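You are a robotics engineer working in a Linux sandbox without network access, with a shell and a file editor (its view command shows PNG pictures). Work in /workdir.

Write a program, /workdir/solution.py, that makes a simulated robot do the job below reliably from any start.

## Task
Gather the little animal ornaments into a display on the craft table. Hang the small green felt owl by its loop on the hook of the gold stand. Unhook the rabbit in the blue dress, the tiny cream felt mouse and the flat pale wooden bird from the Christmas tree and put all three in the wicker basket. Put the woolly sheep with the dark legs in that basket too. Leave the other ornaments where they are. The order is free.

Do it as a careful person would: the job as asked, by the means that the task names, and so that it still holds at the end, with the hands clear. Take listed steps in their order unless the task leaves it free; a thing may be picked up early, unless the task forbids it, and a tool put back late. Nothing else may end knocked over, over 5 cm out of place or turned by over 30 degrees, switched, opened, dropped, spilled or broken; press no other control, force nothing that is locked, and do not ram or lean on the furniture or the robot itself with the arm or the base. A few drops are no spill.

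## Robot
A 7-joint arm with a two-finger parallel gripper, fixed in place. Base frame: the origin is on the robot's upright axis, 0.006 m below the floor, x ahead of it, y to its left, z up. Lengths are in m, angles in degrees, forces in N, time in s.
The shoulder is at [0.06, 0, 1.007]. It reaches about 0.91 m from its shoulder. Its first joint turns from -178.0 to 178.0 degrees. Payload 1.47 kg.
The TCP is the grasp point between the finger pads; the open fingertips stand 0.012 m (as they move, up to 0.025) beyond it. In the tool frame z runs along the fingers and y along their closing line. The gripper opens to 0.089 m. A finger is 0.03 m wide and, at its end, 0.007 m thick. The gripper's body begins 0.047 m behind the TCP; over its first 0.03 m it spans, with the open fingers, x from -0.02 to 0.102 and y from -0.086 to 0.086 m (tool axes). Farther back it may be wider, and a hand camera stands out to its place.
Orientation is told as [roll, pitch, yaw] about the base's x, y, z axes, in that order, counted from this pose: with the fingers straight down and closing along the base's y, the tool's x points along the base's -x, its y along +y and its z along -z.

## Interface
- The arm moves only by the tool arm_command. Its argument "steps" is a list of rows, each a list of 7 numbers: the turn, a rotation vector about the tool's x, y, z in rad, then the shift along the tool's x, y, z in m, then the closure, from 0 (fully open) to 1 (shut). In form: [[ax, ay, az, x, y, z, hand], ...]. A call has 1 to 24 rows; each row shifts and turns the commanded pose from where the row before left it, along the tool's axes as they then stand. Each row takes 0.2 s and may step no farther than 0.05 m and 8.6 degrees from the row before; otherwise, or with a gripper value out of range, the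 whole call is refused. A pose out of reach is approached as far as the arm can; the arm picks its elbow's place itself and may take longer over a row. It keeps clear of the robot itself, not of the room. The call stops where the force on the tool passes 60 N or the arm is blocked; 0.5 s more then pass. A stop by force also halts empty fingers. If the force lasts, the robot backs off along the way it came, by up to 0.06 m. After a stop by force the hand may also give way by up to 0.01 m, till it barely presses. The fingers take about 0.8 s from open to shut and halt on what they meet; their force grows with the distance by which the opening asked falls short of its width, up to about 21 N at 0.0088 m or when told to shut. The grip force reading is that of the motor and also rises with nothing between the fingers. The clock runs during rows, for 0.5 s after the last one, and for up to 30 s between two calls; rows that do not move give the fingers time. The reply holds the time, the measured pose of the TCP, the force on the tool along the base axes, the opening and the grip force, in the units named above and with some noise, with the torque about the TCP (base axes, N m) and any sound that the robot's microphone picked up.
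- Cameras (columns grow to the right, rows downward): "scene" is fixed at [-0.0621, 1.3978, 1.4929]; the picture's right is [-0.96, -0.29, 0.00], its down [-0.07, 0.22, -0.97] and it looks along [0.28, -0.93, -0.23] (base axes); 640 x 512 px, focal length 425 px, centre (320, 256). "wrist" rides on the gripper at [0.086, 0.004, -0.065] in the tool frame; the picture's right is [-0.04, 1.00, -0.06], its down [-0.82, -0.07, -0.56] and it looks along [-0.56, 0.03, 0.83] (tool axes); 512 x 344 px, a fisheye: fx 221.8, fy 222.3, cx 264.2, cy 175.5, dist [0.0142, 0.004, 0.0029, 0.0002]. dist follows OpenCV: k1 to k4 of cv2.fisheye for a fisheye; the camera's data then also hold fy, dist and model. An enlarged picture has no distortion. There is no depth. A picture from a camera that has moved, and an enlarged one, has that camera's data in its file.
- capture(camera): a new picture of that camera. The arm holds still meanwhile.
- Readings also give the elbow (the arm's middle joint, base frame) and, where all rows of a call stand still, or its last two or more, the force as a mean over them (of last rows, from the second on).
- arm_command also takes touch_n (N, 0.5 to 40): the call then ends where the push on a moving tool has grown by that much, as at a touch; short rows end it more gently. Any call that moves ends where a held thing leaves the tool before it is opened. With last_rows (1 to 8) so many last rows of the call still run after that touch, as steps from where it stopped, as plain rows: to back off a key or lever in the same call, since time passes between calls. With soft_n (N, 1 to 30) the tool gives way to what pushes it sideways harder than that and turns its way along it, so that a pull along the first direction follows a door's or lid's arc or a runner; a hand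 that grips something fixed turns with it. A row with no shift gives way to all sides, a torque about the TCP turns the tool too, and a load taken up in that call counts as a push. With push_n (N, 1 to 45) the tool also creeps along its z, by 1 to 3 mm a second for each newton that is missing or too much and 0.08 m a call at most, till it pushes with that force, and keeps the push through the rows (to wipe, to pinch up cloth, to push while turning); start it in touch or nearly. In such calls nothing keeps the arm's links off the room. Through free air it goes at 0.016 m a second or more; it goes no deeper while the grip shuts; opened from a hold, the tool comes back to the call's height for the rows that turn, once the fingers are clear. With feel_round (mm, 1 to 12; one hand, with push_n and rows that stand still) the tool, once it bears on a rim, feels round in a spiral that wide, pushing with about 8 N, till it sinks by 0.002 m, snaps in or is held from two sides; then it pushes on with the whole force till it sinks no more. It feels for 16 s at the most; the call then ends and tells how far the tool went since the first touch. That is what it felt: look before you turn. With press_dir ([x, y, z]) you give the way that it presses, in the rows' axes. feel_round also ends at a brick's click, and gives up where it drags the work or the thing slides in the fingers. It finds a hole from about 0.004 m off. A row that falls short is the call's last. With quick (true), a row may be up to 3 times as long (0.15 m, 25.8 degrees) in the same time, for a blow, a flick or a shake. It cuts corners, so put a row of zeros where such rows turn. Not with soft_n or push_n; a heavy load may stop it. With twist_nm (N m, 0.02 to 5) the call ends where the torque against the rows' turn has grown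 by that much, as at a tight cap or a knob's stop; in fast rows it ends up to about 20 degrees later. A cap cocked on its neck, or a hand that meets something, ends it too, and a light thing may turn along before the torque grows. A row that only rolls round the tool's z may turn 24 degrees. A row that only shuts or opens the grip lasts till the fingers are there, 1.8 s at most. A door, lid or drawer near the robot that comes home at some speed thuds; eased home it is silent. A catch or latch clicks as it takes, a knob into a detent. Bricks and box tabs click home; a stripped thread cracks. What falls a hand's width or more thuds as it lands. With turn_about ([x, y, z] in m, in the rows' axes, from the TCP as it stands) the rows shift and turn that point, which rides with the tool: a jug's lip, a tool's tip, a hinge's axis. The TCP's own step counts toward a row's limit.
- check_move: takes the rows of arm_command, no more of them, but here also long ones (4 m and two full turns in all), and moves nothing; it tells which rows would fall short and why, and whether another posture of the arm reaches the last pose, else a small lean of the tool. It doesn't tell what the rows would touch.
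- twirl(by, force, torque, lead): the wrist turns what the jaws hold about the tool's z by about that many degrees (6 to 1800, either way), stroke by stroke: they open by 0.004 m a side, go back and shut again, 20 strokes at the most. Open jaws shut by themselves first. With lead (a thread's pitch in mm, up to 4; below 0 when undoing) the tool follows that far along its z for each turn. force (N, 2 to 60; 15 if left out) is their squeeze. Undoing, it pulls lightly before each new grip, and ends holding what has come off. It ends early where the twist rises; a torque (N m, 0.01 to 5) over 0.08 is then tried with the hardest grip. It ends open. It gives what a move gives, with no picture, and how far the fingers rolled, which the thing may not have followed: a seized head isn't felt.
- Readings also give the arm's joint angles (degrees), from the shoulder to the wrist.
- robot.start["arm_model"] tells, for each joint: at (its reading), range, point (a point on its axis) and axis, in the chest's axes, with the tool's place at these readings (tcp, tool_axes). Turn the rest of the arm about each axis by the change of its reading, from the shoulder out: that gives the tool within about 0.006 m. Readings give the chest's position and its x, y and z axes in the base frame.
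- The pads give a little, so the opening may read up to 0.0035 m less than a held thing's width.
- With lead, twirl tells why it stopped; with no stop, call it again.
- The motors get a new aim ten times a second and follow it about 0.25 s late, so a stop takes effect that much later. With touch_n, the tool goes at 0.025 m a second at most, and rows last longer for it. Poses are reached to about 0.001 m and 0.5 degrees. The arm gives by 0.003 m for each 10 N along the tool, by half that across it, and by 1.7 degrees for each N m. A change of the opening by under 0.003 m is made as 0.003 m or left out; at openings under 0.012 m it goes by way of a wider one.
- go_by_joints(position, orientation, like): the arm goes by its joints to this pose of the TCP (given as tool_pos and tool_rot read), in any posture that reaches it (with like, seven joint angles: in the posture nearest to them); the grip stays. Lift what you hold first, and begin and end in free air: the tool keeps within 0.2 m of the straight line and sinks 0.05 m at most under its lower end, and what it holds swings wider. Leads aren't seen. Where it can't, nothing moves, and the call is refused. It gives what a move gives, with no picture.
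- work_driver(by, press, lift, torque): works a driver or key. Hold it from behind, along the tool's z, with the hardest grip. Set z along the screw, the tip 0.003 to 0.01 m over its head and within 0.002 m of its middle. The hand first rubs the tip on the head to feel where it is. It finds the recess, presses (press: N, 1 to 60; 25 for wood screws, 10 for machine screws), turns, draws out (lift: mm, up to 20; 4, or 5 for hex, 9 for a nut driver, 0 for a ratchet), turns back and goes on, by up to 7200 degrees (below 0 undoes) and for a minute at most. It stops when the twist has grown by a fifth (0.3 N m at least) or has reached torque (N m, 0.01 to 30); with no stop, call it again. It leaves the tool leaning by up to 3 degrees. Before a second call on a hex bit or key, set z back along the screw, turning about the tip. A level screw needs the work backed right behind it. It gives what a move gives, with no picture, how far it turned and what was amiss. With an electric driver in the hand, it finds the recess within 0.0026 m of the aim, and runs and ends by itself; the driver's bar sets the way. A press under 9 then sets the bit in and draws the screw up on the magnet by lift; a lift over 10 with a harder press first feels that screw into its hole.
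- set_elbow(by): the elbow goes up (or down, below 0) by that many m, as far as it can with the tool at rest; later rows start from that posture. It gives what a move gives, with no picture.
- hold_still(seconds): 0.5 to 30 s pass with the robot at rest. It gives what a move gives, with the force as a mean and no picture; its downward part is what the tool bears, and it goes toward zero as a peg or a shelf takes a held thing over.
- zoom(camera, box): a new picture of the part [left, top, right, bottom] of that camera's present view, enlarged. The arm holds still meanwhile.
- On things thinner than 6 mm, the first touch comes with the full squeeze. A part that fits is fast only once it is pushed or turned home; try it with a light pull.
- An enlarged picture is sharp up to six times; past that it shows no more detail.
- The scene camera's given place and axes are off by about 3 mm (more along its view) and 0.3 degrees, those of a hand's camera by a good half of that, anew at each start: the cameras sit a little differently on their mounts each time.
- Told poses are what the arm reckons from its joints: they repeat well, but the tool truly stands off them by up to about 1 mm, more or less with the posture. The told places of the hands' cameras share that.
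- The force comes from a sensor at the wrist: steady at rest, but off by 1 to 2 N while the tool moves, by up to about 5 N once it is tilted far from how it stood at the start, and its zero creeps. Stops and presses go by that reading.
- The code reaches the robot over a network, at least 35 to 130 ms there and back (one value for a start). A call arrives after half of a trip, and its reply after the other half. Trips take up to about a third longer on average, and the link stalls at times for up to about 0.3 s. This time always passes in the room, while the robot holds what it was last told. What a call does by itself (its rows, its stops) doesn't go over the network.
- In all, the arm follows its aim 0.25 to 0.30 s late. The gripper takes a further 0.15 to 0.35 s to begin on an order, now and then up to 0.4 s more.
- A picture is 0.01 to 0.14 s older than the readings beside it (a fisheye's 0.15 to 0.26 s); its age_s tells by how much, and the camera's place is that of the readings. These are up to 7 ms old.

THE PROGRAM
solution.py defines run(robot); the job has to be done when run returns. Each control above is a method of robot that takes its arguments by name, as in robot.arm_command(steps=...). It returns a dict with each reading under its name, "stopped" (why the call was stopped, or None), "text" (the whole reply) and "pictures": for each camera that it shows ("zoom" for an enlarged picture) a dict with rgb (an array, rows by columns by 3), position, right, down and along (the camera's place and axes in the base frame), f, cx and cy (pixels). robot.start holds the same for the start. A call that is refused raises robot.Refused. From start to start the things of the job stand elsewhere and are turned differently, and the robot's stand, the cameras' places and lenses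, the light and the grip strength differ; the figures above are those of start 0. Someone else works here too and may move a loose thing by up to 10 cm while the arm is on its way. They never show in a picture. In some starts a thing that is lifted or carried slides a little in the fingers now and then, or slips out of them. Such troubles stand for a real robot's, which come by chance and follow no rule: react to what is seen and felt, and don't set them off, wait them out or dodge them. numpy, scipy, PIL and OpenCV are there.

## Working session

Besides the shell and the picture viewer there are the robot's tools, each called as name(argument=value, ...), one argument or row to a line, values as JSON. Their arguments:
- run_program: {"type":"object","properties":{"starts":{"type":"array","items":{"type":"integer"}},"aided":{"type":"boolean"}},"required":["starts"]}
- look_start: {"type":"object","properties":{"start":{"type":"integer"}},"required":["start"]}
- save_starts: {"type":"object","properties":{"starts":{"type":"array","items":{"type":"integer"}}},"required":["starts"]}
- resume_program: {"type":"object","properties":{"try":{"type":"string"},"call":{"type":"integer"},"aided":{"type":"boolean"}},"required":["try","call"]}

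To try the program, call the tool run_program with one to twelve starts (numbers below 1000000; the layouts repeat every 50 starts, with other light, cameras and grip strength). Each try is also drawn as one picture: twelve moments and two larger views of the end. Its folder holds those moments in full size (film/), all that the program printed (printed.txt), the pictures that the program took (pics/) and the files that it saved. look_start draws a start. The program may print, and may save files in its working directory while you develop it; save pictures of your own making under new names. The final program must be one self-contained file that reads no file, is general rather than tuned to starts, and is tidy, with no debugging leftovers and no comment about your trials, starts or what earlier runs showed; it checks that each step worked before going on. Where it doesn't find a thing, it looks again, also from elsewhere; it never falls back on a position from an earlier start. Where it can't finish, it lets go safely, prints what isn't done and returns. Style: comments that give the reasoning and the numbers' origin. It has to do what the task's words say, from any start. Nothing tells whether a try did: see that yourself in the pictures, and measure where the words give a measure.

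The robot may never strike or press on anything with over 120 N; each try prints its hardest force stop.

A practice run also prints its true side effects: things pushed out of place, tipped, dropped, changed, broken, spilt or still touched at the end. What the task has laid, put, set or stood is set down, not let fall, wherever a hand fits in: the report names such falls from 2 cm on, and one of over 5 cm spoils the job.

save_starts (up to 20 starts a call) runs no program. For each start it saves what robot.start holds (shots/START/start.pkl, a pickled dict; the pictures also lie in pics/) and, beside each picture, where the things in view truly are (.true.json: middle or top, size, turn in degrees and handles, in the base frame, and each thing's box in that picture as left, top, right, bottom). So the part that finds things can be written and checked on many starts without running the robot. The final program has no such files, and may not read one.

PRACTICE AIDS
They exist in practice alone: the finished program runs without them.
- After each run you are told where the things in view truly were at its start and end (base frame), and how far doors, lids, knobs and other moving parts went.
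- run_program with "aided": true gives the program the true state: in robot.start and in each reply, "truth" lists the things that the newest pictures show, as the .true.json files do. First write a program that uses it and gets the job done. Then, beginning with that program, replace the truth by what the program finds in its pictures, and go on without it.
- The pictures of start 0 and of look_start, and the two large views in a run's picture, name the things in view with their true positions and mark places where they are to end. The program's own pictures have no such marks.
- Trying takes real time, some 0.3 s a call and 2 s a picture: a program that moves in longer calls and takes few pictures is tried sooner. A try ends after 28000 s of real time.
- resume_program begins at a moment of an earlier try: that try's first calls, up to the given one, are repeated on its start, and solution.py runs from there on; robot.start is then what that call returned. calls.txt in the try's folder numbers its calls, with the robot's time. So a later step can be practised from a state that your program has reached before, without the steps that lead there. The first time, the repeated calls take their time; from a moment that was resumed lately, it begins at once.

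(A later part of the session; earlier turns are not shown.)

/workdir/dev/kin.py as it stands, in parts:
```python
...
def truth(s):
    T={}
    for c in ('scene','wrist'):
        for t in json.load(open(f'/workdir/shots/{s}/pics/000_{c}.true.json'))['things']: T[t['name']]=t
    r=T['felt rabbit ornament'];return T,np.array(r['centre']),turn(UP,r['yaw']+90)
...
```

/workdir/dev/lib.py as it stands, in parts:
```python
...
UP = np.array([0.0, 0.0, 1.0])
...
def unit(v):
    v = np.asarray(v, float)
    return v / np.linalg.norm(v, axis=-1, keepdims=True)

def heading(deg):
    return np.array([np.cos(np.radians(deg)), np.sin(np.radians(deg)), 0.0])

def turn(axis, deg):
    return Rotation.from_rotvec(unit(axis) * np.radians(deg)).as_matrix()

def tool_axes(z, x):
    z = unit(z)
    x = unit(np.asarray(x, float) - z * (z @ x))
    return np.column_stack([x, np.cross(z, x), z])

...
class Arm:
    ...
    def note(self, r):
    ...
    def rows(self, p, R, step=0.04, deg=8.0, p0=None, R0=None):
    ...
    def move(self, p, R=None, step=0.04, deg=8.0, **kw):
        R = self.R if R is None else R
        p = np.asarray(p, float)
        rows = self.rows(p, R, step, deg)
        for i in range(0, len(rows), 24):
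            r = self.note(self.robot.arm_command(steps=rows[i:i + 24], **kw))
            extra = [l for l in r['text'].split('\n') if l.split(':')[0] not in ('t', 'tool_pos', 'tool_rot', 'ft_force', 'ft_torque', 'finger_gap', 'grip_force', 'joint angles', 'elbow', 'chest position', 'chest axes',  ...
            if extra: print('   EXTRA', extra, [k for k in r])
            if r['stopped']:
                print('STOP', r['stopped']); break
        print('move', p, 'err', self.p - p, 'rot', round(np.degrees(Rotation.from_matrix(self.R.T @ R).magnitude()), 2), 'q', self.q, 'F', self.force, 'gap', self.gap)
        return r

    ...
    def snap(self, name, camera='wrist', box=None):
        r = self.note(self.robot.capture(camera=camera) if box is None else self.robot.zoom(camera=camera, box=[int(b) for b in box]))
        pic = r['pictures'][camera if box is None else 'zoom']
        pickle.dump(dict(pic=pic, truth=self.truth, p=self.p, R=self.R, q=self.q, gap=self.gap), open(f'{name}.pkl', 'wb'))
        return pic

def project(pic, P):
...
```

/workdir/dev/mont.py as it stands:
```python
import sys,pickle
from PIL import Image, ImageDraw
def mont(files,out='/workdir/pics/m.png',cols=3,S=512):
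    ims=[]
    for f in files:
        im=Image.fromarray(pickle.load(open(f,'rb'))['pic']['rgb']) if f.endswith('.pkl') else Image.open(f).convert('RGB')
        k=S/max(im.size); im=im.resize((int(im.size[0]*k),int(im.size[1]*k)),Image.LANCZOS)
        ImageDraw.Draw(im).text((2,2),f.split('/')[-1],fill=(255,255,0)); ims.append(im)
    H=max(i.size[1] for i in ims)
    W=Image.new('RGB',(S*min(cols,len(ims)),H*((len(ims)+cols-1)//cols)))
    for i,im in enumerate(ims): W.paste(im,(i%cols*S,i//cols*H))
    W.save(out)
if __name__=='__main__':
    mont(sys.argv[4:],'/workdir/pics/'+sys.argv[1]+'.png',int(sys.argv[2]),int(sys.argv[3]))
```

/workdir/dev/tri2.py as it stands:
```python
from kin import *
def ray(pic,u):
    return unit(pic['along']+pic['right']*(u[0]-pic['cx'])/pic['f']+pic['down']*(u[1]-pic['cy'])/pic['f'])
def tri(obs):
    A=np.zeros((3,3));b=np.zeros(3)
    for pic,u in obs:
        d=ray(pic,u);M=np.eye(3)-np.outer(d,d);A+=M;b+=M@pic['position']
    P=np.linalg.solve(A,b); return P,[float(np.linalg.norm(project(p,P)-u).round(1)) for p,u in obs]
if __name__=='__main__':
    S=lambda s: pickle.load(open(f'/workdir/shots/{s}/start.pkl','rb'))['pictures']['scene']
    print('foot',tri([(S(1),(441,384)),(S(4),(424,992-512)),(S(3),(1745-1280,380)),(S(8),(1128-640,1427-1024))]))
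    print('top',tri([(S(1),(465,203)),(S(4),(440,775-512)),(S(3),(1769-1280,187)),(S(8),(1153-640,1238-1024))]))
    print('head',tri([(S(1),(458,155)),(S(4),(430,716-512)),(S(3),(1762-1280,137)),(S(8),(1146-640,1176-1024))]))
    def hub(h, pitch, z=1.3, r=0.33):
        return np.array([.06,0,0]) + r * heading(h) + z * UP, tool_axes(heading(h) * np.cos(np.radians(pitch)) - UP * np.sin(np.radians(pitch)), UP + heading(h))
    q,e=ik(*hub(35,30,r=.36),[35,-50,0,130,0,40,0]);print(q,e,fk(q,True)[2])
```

run_program(
  starts=[0],
  aided=true,
)

```text
start 0: the program ran to its end; ended at 152 s after 106 calls; force stops 0; side effects: owl is still touched; picture: runs/006_start0/film.png
truly, at the start (base frame, m): felt owl ornament middle [0.328, 0.457, 0.779], turned 53.0 degrees; display stand hook top [0.444, 0.634, 1.068], turned -121.0 degrees; wooden bird ornament middle [0.522, -0.063, 1.397], turned -39.0 degrees; wicker basket middle [0.071, 0.564, 0.814], turned 137.0 degrees; felt rabbit ornament middle [0.587, -0.119, 1.596], turned -39.0 degrees; felt mouse ornament middle [0.556, -0.043, 1.524], turned -39.0 degrees; felt sheep ornament middle [0.272, 0.344, 0.779], turned 58.0 degrees; large lace bow middle [0.443, -0.175, 1.133], turned -39.0 degrees; large ribbon bow middle [0.474, -0.251, 1.245], turned -39.0 degrees; teal paper honeycomb ball middle [0.662, 0.172, 1.309], turned -39.0 degrees; pink paper honeycomb drop middle [0.511, -0.239, 1.07], turned -39.0 degrees; knitted skate ornament middle [0.543, -0.292, 1.331], turned -39.0 degrees
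truly, at the end (base frame, m): felt owl ornament middle [0.386, 0.669, 1.042], turned -180.0 degrees; display stand hook top [0.444, 0.634, 1.068], turned -121.0 degrees; wooden bird ornament middle [0.038, 0.554, 0.806], turned 140.0 degrees; wicker basket middle [0.075, 0.563, 0.814], turned 137.0 degrees; felt rabbit ornament middle [0.078, 0.598, 0.789], turned 55.0 degrees; felt mouse ornament middle [0.099, 0.544, 0.782], turned -141.0 degrees; felt sheep ornament middle [0.272, 0.344, 0.779], turned 58.0 degrees; ornament display stand middle [0.476, 0.615, 0.921], turned -121.0 degrees; mint paper honeycomb ball middle [0.434, 0.913, 0.827], turned 138.0 degrees; brown paper honeycomb drop middle [0.512, 0.865, 0.801], turned -101.0 degrees; small cream paper honeycomb ball middle [0.6, 0.778, 0.807], turned 134.0 degrees; small green fold-out paper ornament middle [0.184, 0.788, 0.767], turned -47.0 degrees; green fold-out ornament cover middle [0.161, 0.791, 0.768], turned to -0.0 degrees (shut 0.0, open 355.0); shallow card tray middle [0.504, 0.88, 0.788], turned -39.0 degrees; bauble middle [0.656, 0.335, 1.05], turned -39.0 degrees
truly, parts that move: green fold-out ornament cover turns from 0 (shut) to 355 (open) degrees: -0 at the start, -0 to -0 on the way, -0 at the end; brown fold-out ornament cover turns from 0 (shut) to 355 (open) degrees: 354.8 at the start, 354.8 to 354.8 on the way, 354.8 at the end
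 'stopped in row 6', 'truth', 'pictures']
STOP stopped in row 6: the force on the tool changed by as much as was asked; the commanded pose now lies on the row's line, as far along as the tool got
move [0.3136 0.4678 0.776 ] err [-0.      0.0004  0.0119] rot 0.22 q [ 41.7  61.7  44.4  66.3 137.9 -67.5 -57.3] F [ 0.1 -0.6  1.1] gap 0.0548
height 0.02190000000000003
   EXTRA ['stops so far: 2'] ['stopped', 'text', 't', 'tool_pos', 'tool_rot', 'ft_force', 'ft_torque', 'finger_gap', 'grip_force', 'joint angles', 'elbow', "joints allow a turn about the tool's z of", 'chest position', 'chest axes', 'stops so far', 'truth', 'pictures']
move [0.3136 0.4682 0.7929] err [ 0.0003 -0.0004  0.0003] rot 0.37 q [ 41.1  60.9  44.8  66.9 138.2 -67.4 -57.4] F [-0.3 -0.3 -0.1] gap 0.0548
grip 1 0.016 20.5 [0.2, -0.3, 0.9] None
   EXTRA ['out of reach, approached as far as the arm can: row 6 (row 6: joint 6 at its end (1 is at the shoulder); short by 0.034 m and 0.0 degrees)', 'stops so far: 2'] ['stopped', 'text', 't', 'tool_pos', 'tool_rot', 'ft_force', 'ft_torque', 'finger_gap', 'grip_force', 'joint angles', 'elbow', 'out of reach, approached as far as the arm can', "joints allow a turn about the tool's z of", 'chest position', 'chest axes', 'stops so far', 'truth', 'pictures']
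move [0.3136 0.4678 1.016 ] err [ 0.0002  0.0003 -0.0339] rot 0.2 q [ 56.5  56.3  22.2  31.1 161.6 -94.4 -75.1] F [ 0.  -0.4  0.2] gap 0.016
   EXTRA ['stops so far: 2'] ['stopped', 'text', 't', 'tool_pos', 'tool_rot', 'ft_force', 'ft_torque', 'finger_gap', 'grip_force', 'joint angles', 'elbow', "joints allow a turn about the tool's z of", 'chest position', 'chest axes', 'stops so far', 'truth', 'pictures']
move [0.3214 0.5659 1.0562] err [-0.0005 -0.0004 -0.0007] rot 0.2 q [ 63.   11.8   9.6 133.1  20.2 -41.6 -13.8] F [ 0.7 -0.1  0.2] gap 0.0156
   EXTRA ['stops so far: 2'] ['stopped', 'text', 't', 'tool_pos', 'tool_rot', 'ft_force', 'ft_torque', 'finger_gap', 'grip_force', 'joint angles', 'elbow', "joints allow a turn about the tool's z of", 'chest position', 'chest axes', 'stops so far', 'truth', 'pictures']
move [0.3729 0.6516 1.0262] err [0.0011 0.0002 0.0005] rot 0.17 q [ 63.1  30.4   7.7 110.1  18.9 -37.3 -16.1] F [ 0.6 -0.1  0.1] gap 0.0156
{'name': 'felt owl ornament', 'centre': [0.386, 0.669, 1.042], 'size': [0.032, 0.031, 0.087], 'yaw': -180.0, 'tilt': 14, 'foot_top_z': [0.995, 1.089]} [0.374  0.6518 1.0267] [[ 0.1352  0.8579  0.4957]
 [ 0.2207 -0.5138  0.829 ]
 [ 0.9659 -0.0027 -0.2588]]
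```

```bash
cd /workdir/runs/006_start0; grep -E "^(move|grip|STOP|height|heard|   EXTRA)" printed.txt | grep -v "EXTRA \['stops so" | sed "s/\['stopped', 'text.*//; s/  */ /g" | cut -c1-150 | awk '{if ($1=="move") {sub(/move \[[^]]*\]/,"m")}; print}' | head -78; python3 ../../dev/mont.py m 4 400 mouse_off.pkl mouse_over.pkl mouse_down.pkl mouse_put.pkl rab_at.pkl rab_off.pkl rab_down.pkl rab_put.pkl bird_at.pkl bird_off.pkl bird_down.pkl bird_put.pkl;  python3 ../../dev/mont.py m2 4 400 hook0z.pkl hook1z.pkl hook2z.pkl hook0w.pkl owl0.pkl owl1.pkl owl_heldz.pkl pre_hangz.pkl pre_hang_sz.pkl rab_lift.pkl bird_lift.pkl bird_prez.pkl
```

```text
m err [0.0003 0.0001 0.0001] rot 0.22 q [ 66. -27.4 -15.9 98.7 -7.5 107.8 -170.6] F [0.2 0.1 0.2] gap 0.0888
m err [ 0.0001 0.0001 -0.0003] rot 0.22 q [ 44.2 -26.1 -2.7 99.2 -1.1 106.9 -88.3] F [0. 0. 0.1] gap 0.0888
m err [ 0.0002 -0.0003 -0.0004] rot 0.0 q [ 23.5 -26.7 10.2 99.2 4.8 107.1 -6.1] F [ 0. -0.2 0.1] gap 0.0888
m err [-0.0003 -0. 0.0007] rot 0.23 q [ 29.1 -43.6 9.4 126.3 13.8 52.4 -10.6] F [ 0.6 -0.2 0.2] gap 0.0888
m err [-0.0004 -0.0001 -0.0007] rot 0.29 q [ 0.7 -59. 1. 132.8 3.2 16.3 -2. ] F [ 1.1 0.1 -0.2] gap 0.0888
m err [ 0.001 0. -0.0005] rot 0.67 q [ -3.5 -46.3 -0.8 119.1 1.7 17.4 -2. ] F [ 1.1 0. -0.5] gap 0.05
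m err [ 0. -0.0001 0.0019] rot 0.64 q [ -4.9 -26.8 0.3 107.9 1. 8.4 -1. ] F [ 1. -0.3 0. ] gap 0.05
grip 1 0.0128 21.3 [1.3, -1.0, 0.7] None
m err [-0.0009 0.0002 -0.0002] rot 0.1 q [ -3.7 -25.9 -0.6 104.7 1.4 11.3 -1.9] F [ 0.8 0. -0.6] gap 0.0128
m err [ 0.0002 0. -0.001 ] rot 0.1 q [ -2.7 -34.6 -2.1 110.7 1.8 13.9 -3.1] F [ 0.7 -0.1 0. ] gap 0.0128
m err [ 0.0008 -0.0009 0.0003] rot 0.1 q [ -3.5 -51. -1.7 118.3 1.5 22.8 -2.9] F [ 0.8 0.1 -0.5] gap 0.0128
m err [-0.0005 0.0004 0.0001] rot 0.22 q [ 1.1 -59. 0.8 132.6 3.5 16.3 -2.7] F [ 1.1 0. -0.2] gap 0.0128
m err [0.0002 0.0005 0.0003] rot 0.17 q [ 28.2 -56. 5. 134.2 12.5 42. -9.2] F [ 0.6 -0.2 0. ] gap 0.0128
m err [0.001 0.0003 0.0004] rot 0.35 q [ 70.2 -2. 10.7 113.9 14.7 60. -62.4] F [-0.2 0. 0.5] gap 0.0128
m err [ 0.0002 -0.001 0.0003] rot 0.22 q [ 69.6 11.1 13.3 128. 17.6 33.7 -68.4] F [0. 0.2 0.1] gap 0.0124
 EXTRA ["stopped in row 7: the force on the tool changed by as much as was asked; the commanded pose now lies on the row's line, as far along as the t
STOP stopped in row 7: the force on the tool changed by as much as was asked; the commanded pose now lies on the row's line, as far along as the tool 
m err [ 0.0001 -0.0004 0.0378] rot 0.31 q [ 69.3 14.2 13.8 128.5 17.7 30.4 -69.1] F [ 0. -0.1 0.1] gap 0.0124
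height 0.05779999999999996
grip 0.6067415730337078 0.0352 0.1 [0.1, 0.3, 0.4] None
grip_force: 0.1
m err [-0. -0.0008 0.0009] rot 0.4 q [ 66.4 -2. 14.5 113.8 14.8 60.6 -62.9] F [0.2 0. 0.1] gap 0.0352
m err [-0.0007 -0.0007 -0.0017] rot 0.37 q [ 26.4 -56.4 5.9 134.5 14.4 42.6 -10.5] F [0.6 0.2 0. ] gap 0.0352
m err [-0.0003 0.0011 0.0003] rot 0.32 q [ 0.2 -59. 1.4 132.7 5.5 15.9 -4. ] F [ 0.8 -0.2 -0.3] gap 0.0352
m err [-0.0004 -0.001 -0.0002] rot 0.22 q [ 23.5 -36. -26.6 96.2 9.1 28.6 -23.4] F [ 0.8 0. -0.4] gap 0.0756
m err [ 0. -0.0015 0.0009] rot 0.1 q [ 37.7 -17.9 -41. 82.5 19.4 23.8 -29.6] F [ 0.7 -0.1 -0.2] gap 0.0756
grip 1 0.0272 19.6 [1.5, -1.6, 4.3] None
m err [ 0.0018 0.0019 -0.0025] rot 0.42 q [ 38.5 -15.9 -42.7 78.5 20.5 26.8 -29.6] F [ 1.1 0. -0.5] gap 0.0264
m err [-0.0001 0.0001 0.0005] rot 0.28 q [ 36.9 -21.1 -42.8 80.5 19.6 29.3 -31.8] F [ 1. 0. -0.6] gap 0.0264
m err [ 0.0002 0.0009 -0.0014] rot 0.14 q [ 24.1 -36.4 -30.3 91.8 12.5 33.4 -27.8] F [ 1.3 0.2 -0.6] gap 0.0264
m err [ 0.0006 -0.0007 0.0008] rot 0.41 q [ -1.5 -58.8 2.2 132.5 9. 16. -6.5] F [ 1.1 0.2 -0.2] gap 0.0236
m err [-0.0013 -0.0003 0.0007] rot 0.21 q [ 24.6 -56.5 6.8 134. 16.5 43. -12. ] F [ 1. -0.1 -0.3] gap 0.0208
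m err [ 0.0005 -0.0012 -0.0013] rot 0.18 q [ 59.1 15.9 28.2 92. -3.7 70.7 -49.6] F [-0.1 0.1 0.1] gap 0.0204
m err [-0.0004 -0.0002 0.0008] rot 0.31 q [ 60.2 26.1 26.3 106.9 -10.1 47. -46.7] F [-0.1 -0.3 0.1] gap 0.0204
 EXTRA ["stopped in row 7: the force on the tool changed by as much as was asked; the commanded pose now lies on the row's line, as far along as the t
STOP stopped in row 7: the force on the tool changed by as much as was asked; the commanded pose now lies on the row's line, as far along as the tool 
m err [ 0. -0. 0.038] rot 0.37 q [ 60.7 28.3 25.5 107.8 -11.6 43.9 -45.9] F [-0.5 -0.3 0.6] gap 0.0204
height 0.05799999999999994
grip 0.3146067415730337 0.0616 0.7 [-0.1, 0.4, 2.0] None
grip_force: 0.7
m err [-0.0011 -0.0005 -0.0014] rot 0.23 q [ 57.4 16.6 30.5 91.5 -4.6 71.2 -49.1] F [-0.1 -0.1 -0.2] gap 0.0612
m err [-0.0021 -0.001 0.0013] rot 0.29 q [ 23.4 -56.8 7.4 134.1 17.5 43.2 -12.8] F [ 0.6 0.2 -0.1] gap 0.0612
m err [-0.0005 0.0011 -0.0007] rot 0.08 q [ -1.6 -59.1 2.5 132.6 9.3 16.6 -6.8] F [ 0.9 0.2 -0.4] gap 0.0612
m err [ 0.0003 -0.0014 0.0008] rot 0.3 q [ -6.2 -45.6 24.6 124.6 -67.7 58.2 81.1] F [ 0.4 -0.3 -0.4] gap 0.0352
 EXTRA ["stopped in row 10: the force on the tool changed by as much as was asked; the commanded pose now lies on the row's line, as far along as the 
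STOP stopped in row 10: the force on the tool changed by as much as was asked; the commanded pose now lies on the row's line, as far along as the tool
m err [-0.0232 0.0221 0.0003] rot 0.36 q [-10.3 -37.9 18.5 121.9 -74.6 49.3 83.9] F [-1.7 -1.1 0.2] gap 0.0348
grip 1 0.0048 19.3 [0.4, -0.2, -0.7] None
m err [ 0.0002 0.0004 -0.0009] rot 0.42 q [-10.7 -37.1 18.9 120. -74.4 50.2 82.8] F [ 0.6 -0.3 -0.6] gap 0.0048
m err [ 0.0002 -0.0001 -0.0001] rot 0.4 q [ -7.1 -46.4 15.5 126.3 -71. 49.8 78.2] F [ 0.5 -0.5 -0.5] gap 0.0048
m err [-0.0007 0.001 0.0003] rot 0.1 q [ -3.2 -55.4 25.3 127.2 -61.1 62.5 73.7] F [ 0.6 -0.4 -0.5] gap 0.0048
m err [ 0.0001 -0. 0.0002] rot 0.2 q [ 33.7 -61.5 -13.3 128. -56.3 29.8 39.9] F [ 1. 0. -0.4] gap 0.0048
m err [ 0.0009 0.0003 -0.0003] rot 0.3 q [ 63.8 -57.7 -12.1 133.2 -30.8 46.5 22.7] F [ 0.6 -0.2 -0.1] gap 0.0048
m err [ 0.0005 -0.0011 0.0002] rot 0.14 q [141.9 6.3 -58.1 110.6 31.3 54.1 -68.3] F [ 0. -0.1 0.1] gap 0.0048
STOP stopped in row 5: the arm was blocked (arm near the robot's body); the commanded pose is now the measured one
m err [ 0.0004 -0.0002 -0.0002] rot 0.14 q [129.3 24.1 -44.2 119. 59.8 40.9 -93. ] F [-0.2 -0.2 0.2] gap 0.0048
STOP stopped in row 1: the arm was blocked (arm near the robot's body); the commanded pose is now the measured one
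m err [ 0.0004 -0.0002 0.0598] rot 0.14 q [129.3 24.1 -44.2 119. 59.8 40.9 -93. ] F [-0.1 -0.3 0.3] gap 0.0048
height 0.07979999999999998
grip 0.7752808988764045 0.02 0.1 [-0.2, -0.2, 0.2] None
grip_force: 0.1
m err [0.0006 0. 0.0003] rot 0.2 q [137.6 5.9 -53.6 110.4 30.6 53.8 -67.8] F [-0.4 -0.2 0.4] gap 0.02
m err [0.0004 0.0008 0.0003] rot 0.35 q [ 64.8 -57.7 -12.5 132.8 -31.2 47. 22.7] F [0.8 0. 0. ] gap 0.02
m err [0.0005 0.0012 0.0006] rot 0.34 q [ 14.2 23.9 48.3 138. -3.6 -67.3 -18.6] F [0.9 0.3 0. ] gap 0.02
m err [ 0.0006 -0.001 0.0002] rot 0.18 q [ 67.8 47.7 37.5 82.6 58.4 -90.8 -62.8] F [ 1.3 -0.1 0. ] gap 0.02
m err [-0.0019 0.001 -0.001 ] rot 0.19 q [ 10.3 24.3 73.3 78.7 131.3 -37.5 -150.6] F [ 0.8 0.1 -0.1] gap 0.02
m err [ 0.0023 -0.001 -0.0001] rot 0.13 q [ -27.1 24.3 120. 85.9 143.9 -79.5 -151.2] F [ 0.3 -0.2 0.2] gap 0.02
m err [ 0.0002 -0.0001 0. ] rot 0.33 q [ 29.5 38.3 54.2 88.5 147.6 -70.2 -54.1] F [ 0.1 -0.3 -0.2] gap 0.0548
 EXTRA ['out of reach, approached as far as the arm can: row 4 (row 4: joint 6 at its end (1 is at the shoulder); short by 0.036 m and 0.0 degrees)', 
m err [-0.0222 -0.0273 0.0011] rot 0.55 q [ 53.8 68.4 49.1 24.8 134.9 -94.1 -70.8] F [ 0.1 -0.3 -0.1] gap 0.0548
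m err [-0.0004 -0.0007 0.0005] rot 0.46 q [ 41.6 56.3 46.4 62.1 141.5 -75.5 -59.7] F [-0.1 -0.4 0. ] gap 0.0548
m err [ 0.0001 0.0006 -0.0006] rot 0.42 q [ 41.7 60.9 45. 64.7 139. -69.8 -58.5] F [-0.1 0. 0. ] gap 0.0548
STOP stopped in row 6: the force on the tool changed by as much as was asked; the commanded pose now lies on the row's line, as far along as the tool 
m err [-0. 0.0004 0.0119] rot 0.22 q [ 41.7 61.7 44.4 66.3 137.9 -67.5 -57.3] F [ 0.1 -0.6 1.1] gap 0.0548
height 0.02190000000000003
m err [ 0.0003 -0.0004 0.0003] rot 0.37 q [ 41.1 60.9 44.8 66.9 138.2 -67.4 -57.4] F [-0.3 -0.3 -0.1] gap 0.0548
grip 1 0.016 20.5 [0.2, -0.3, 0.9] None
 EXTRA ['out of reach, approached as far as the arm can: row 6 (row 6: joint 6 at its end (1 is at the shoulder); short by 0.034 m and 0.0 degrees)', 
```

View /workdir/pics/m.png

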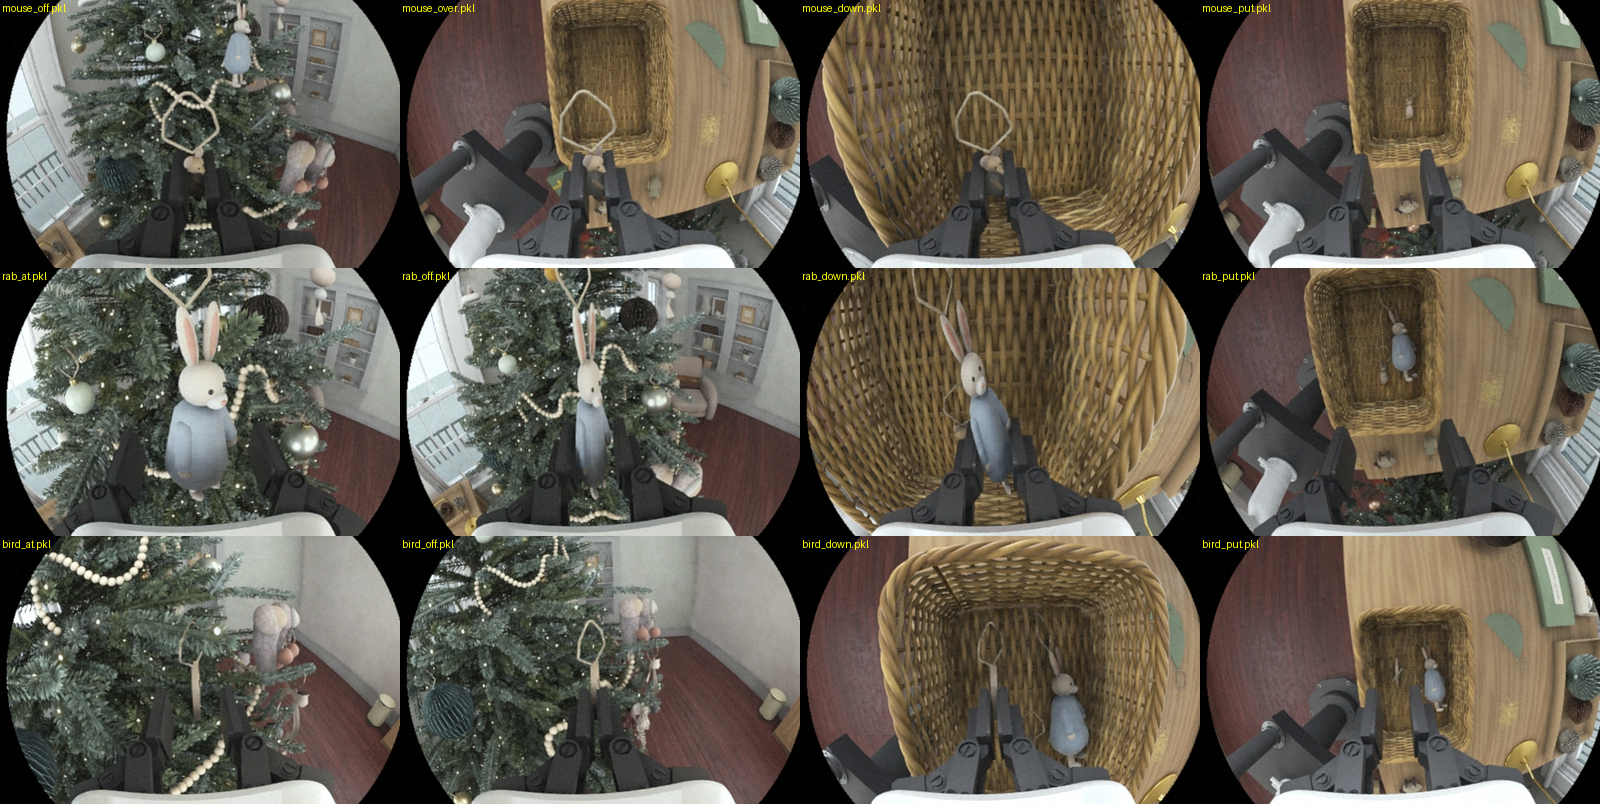

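View /workdir/pics/m2.png

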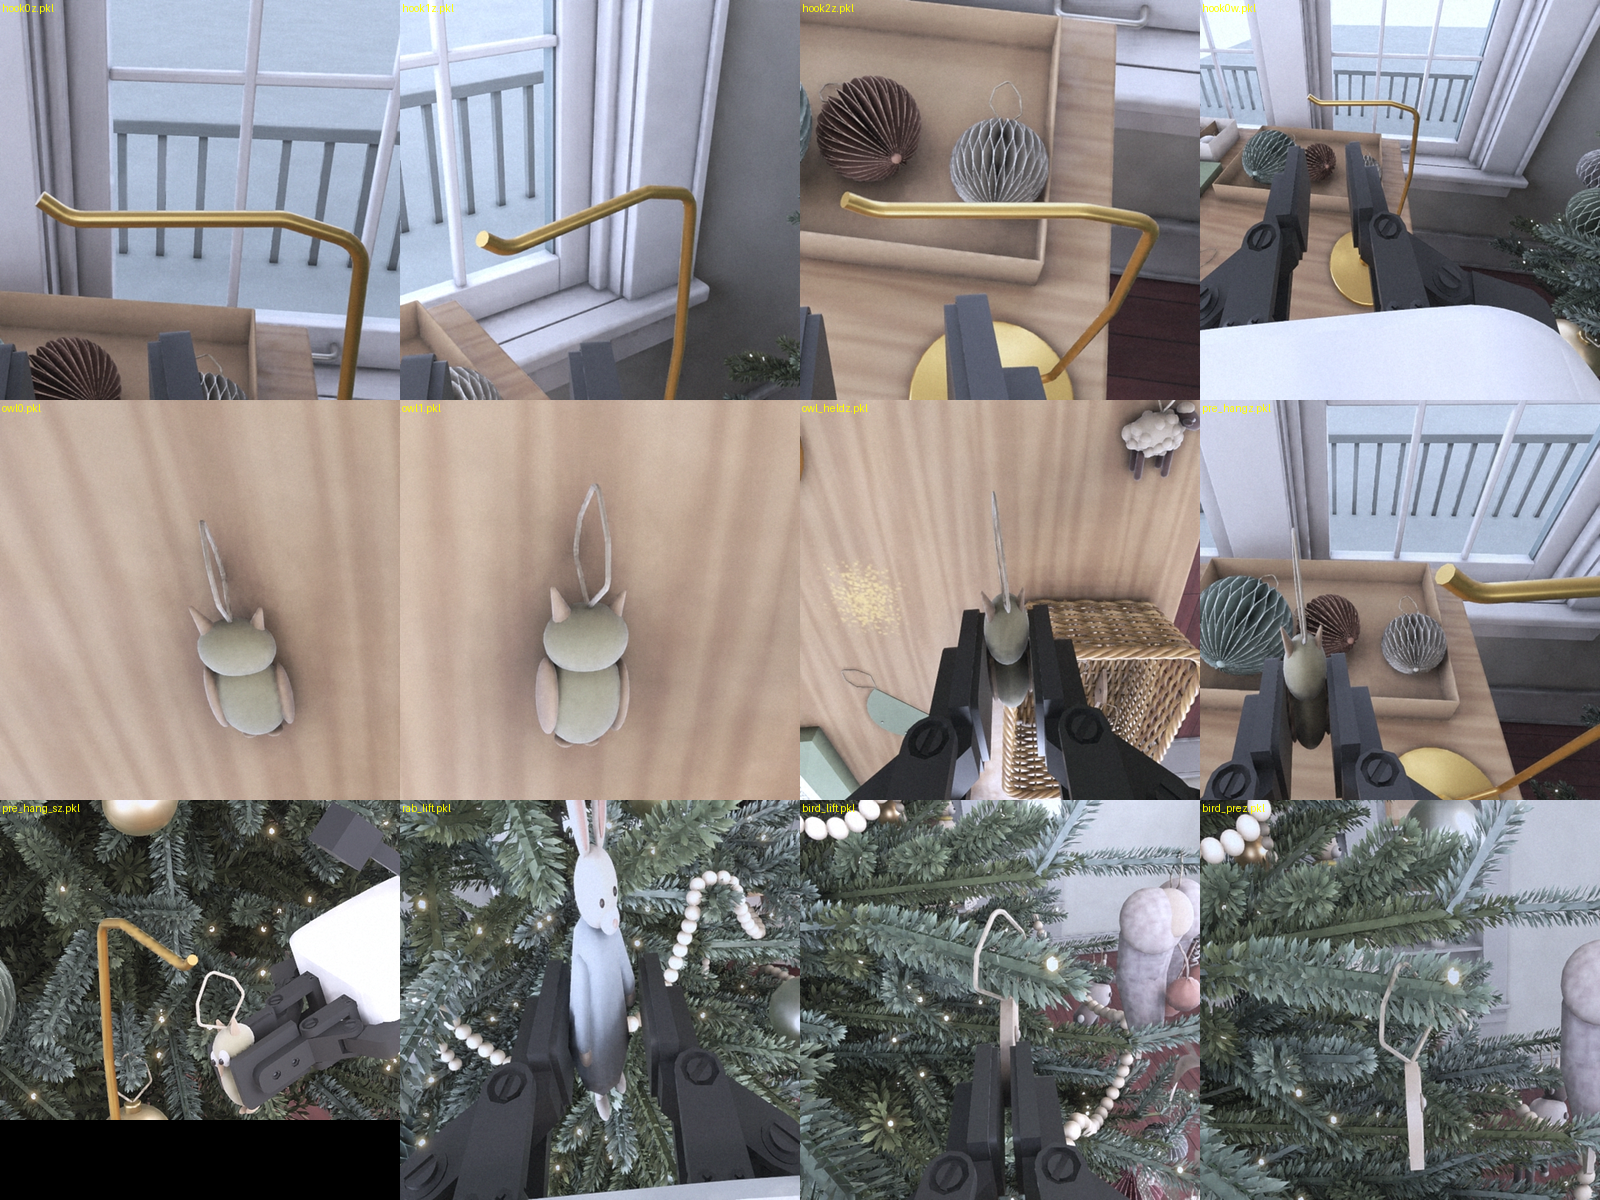

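```bash
cd /workdir/dev
python3 - <<'E'
from tri2 import *
L=lambda n: pickle.load(open(f'../runs/006_start0/{n}.pkl','rb'))['pic']
k=512/400
O=np.array([0.444,0.634,0.766]);Q=turn(UP,-121-90)
def show(n,*a):
    P,e=tri([(L(a[i]),np.array([a[i+1][0]%400,a[i+1][1]%400])*k) for i in range(0,len(a),2)]);print(n,Q.T@(P-O),e)
show('tip','hook0z',(41,199),'hook1z',(483,240),'hook2z',(847,199))
show('bend','hook0z',(72,219),'hook1z',(503,247),'hook2z',(880,208))
show('bend2','hook0z',(288,219),'hook1z',(650,191),'hook2z',(1085,211))
show('bend3','hook0z',(358,245),'hook1z',(689,198),'hook2z',(1153,227))
show('bend4','hook0w',(1410,190),'hook2z',(1110,310))
show('baseL','hook0w',(1330,266),'hook2z',(910,390))
O=np.array([0.328,0.457,0.766]);Q=turn(UP,53-90)
show('apex','owl0',(203,521),'owl1',(596,485))
show('base','owl0',(228,620),'owl1',(592,607))
show('head','owl0',(237,646),'owl1',(586,638))
show('torso','owl0',(248,698),'owl1',(586,700))
show('earL','owl0',(191,606),'owl1',(554,587))
show('earR','owl0',(257,603),'owl1',(625,590))
for s in range(30):
    T,O,Q=truth(s);c=pickle.load(open(f'/workdir/shots/{s}/start.pkl','rb'))['pictures']['scene']['position'];h=T['display stand hook']
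    d=turn(UP,h['yaw']-90).T@(c-h['top']);print(s,round(np.degrees(np.arctan2(d[1],d[0]))),round(np.degrees(np.arcsin(unit(d)[2]))),end=' | ')
E
cat > ex4.py <<'E'

SH = np.array([0.06, 0, 0])
az = lambda P: np.degrees(np.arctan2(P[1], P[0] - 0.06))
def aim(h, pitch):
    return turn(UP, h) @ turn([0, 1, 0], pitch) @ tool_axes([1, 0, 0], UP)
def hub(h, pitch, z=1.3, r=0.33):
    return SH + r * heading(h) + z * UP, aim(h, pitch)
def run(robot):
    a = Arm(robot)
    T = a.truth
    rab = T['felt rabbit ornament']; O = np.array(rab['centre']); Q = turn(UP, rab['yaw'] + 90); qy = rab['yaw'] + 90
    W = lambda *v: O + Q @ np.array(v)
    def zoom(name, P, half):
        pic = dict(robot.start['pictures']['wrist']); C = a.R @ a.cam_R
        pic.update(position=a.p + a.R @ a.cam_p, right=C[:, 0], down=C[:, 1], along=C[:, 2])
        half = min(170, half / np.linalg.norm(P - pic['position']) * pic['f'])
        u = np.clip(project(pic, P), half, [512 - half, 344 - half])
        return a.snap(name, box=[u[0] - half, u[1] - half, u[0] + half, u[1] + half])
    owl = np.array(T['felt owl ornament']['centre']); sheep = np.array(T['felt sheep ornament']['centre']); hook = np.array(T['display stand hook']['top']); hy = T['display stand hook']['yaw']
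    bk = T['wicker basket']; B = np.array(bk['centre']); table = bk['foot_top_z'][0]
    p, R = hub(40, 90, 1.22, 0.30)
    a.closure = 1.0
    for roll in (180, -90, 0): a.move(p, R @ turn(UP, roll))
    for i, h in enumerate((25, 45, 65)):
        a.move(*hub(h, 65, 1.22, 0.36)); a.snap(f'tab{i}')
    a.snap('tabz', box=[80, 0, 450, 230])
    R = aim(az(B), 65); a.move(B + 0.33 * UP - R @ a.cam_p, R); a.snap('basket'); zoom('basketz', B, 0.19)
    a.closure = 0.0
    for n, P in (('sheep', sheep), ('owl', owl)):
        R = aim(az(P), 65)
        for i, d in enumerate((-0.06, 0.06)):
            a.move(P + 0.24 * UP + d * heading(az(P)) - R @ a.cam_p, R); zoom(f'{n}{i}', P, 0.07)
    h = az(hook); R = aim(h, 30); side = heading(h + 90)
    for i, (l, z) in enumerate(((0, 0.2), (0.08, 0.15), (-0.06, 0.15))):
        a.move(hook - 0.2 * heading(h) + l * side + z * UP - R @ a.cam_p, R); zoom(f'hook{i}', hook, 0.11)
    a.snap('hookf')
    a.move(*hub(h, 30, 1.3, 0.45))
    a.move(*hub(30, 10, 1.5, 0.36))
    print(a.note(robot.set_elbow(by=0.2))['joint angles'])
    for i, h in enumerate((10, -20)):
        a.move(*hub(h, 0, 1.6, 0.33)); a.snap(f'treeA{i}')
    h = az(W(0.25, -0.25, 0)); side = heading(h + 90)
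    for i, (l, z) in enumerate(((0.1, 1.53), (0.035, 1.5), (-0.035, 1.55), (-0.1, 1.52))):
        p, R = hub(h, 0, z, 0.30)
        a.move(p + l * side, aim(h - l * 150, 0)); a.snap(f'treeB{i}', box=[140, 0, 390, 250])
    for name, P, d, dz in (('mouse', W(.042, .075, -.073), -55, .025), ('rab', W(0.001, 0.0, .043), -45, .083), ('bird', W(.005, .088, -.204), -70, .014)):
        h = az(P); side = heading(h + 90)
        for i, l in enumerate((0.06, 0, -0.08)):
            R = aim(h - l * 100, 0)
            a.move(P - 0.18 * heading(h) + l * side + 0.03 * UP - R @ a.cam_p, R); zoom(f'{name}{i}', P - (0.04 if name == 'rab' else 0) * UP, 0.1 if name == 'rab' else 0.06)
        R = aim(d + qy, 0)
        a.move(P - dz * UP - 0.1 * R[:, 2], R)
        a.move(P - dz * UP - 0.06 * R[:, 2], R, step=0.01, touch_n=3)
    a.move(*hub(h, 0, 1.5, 0.34))
    a.move(*hub(h / 2 + 15, 0, 1.5, 0.34))
    a.move(*hub(30, 10, 1.5, 0.36))
    print(a.note(robot.set_elbow(by=0.2))['joint angles'])
E
sed -i "s/if extra: print('   EXTRA', extra, \[k for k in r\])/extra = [l for l in extra if not l.startswith('stop')]\n            if extra: print('   EXTRA', extra)/; s/print('move', p, 'err', self.p - p, 'rot'.*/print('move err', round(np.linalg.norm(self.p - p) * 1000), 'q', self.q.round(), 'F', self.force, 'gap', self.gap)/" lib.py
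cat lib.py ex4.py > ../solution.py
```

```text
tip [ 0.0329 -0.0016  0.306 ] [0.9, 1.6, 1.6]
bend [ 0.0225 -0.0032  0.2978] [0.8, 5.4, 4.7]
bend2 [-0.0538 -0.0015  0.2977] [2.9, 3.5, 3.5]
bend3 [-0.0809 -0.0009  0.2868] [2.7, 4.2, 5.6]
bend4 [-0.0965 -0.0134  0.1571] [0.3, 0.7]
baseL [ 0.0221 -0.0184 -0.0457] [0.1, 0.1]
apex [ 0.0415 -0.0006  0.0177] [0.1, 0.1]
base [0.0081 0.0009 0.0192] [1.4, 1.7]
head [-0.0034  0.0024  0.0148] [1.0, 1.3]
torso [-0.0237  0.003   0.0184] [0.5, 0.6]
earL [0.0143 0.0124 0.019 ] [0.2, 0.2]
earR [ 0.0121 -0.0099  0.0154] [3.2, 3.8]
0 -25 25 | 1 -41 37 | 2 3 32 | 3 -32 28 | 4 34 25 | 5 21 34 | 6 8 34 | 7 -22 38 | 8 -6 32 | 9 0 33 | 10 -26 32 | 11 -19 26 | 12 6 20 | 13 15 20 | 14 10 33 | 15 -36 31 | 16 31 29 | 17 25 32 | 18 -16 28 | 19 -32 24 | 20 -33 32 | 21 144 24 | 22 -13 34 | 23 -13 29 | 24 3 29 | 25 -16 27 | 26 -58 33 | 27 29 24 | 28 -22 27 | 29 32 28 | 
```

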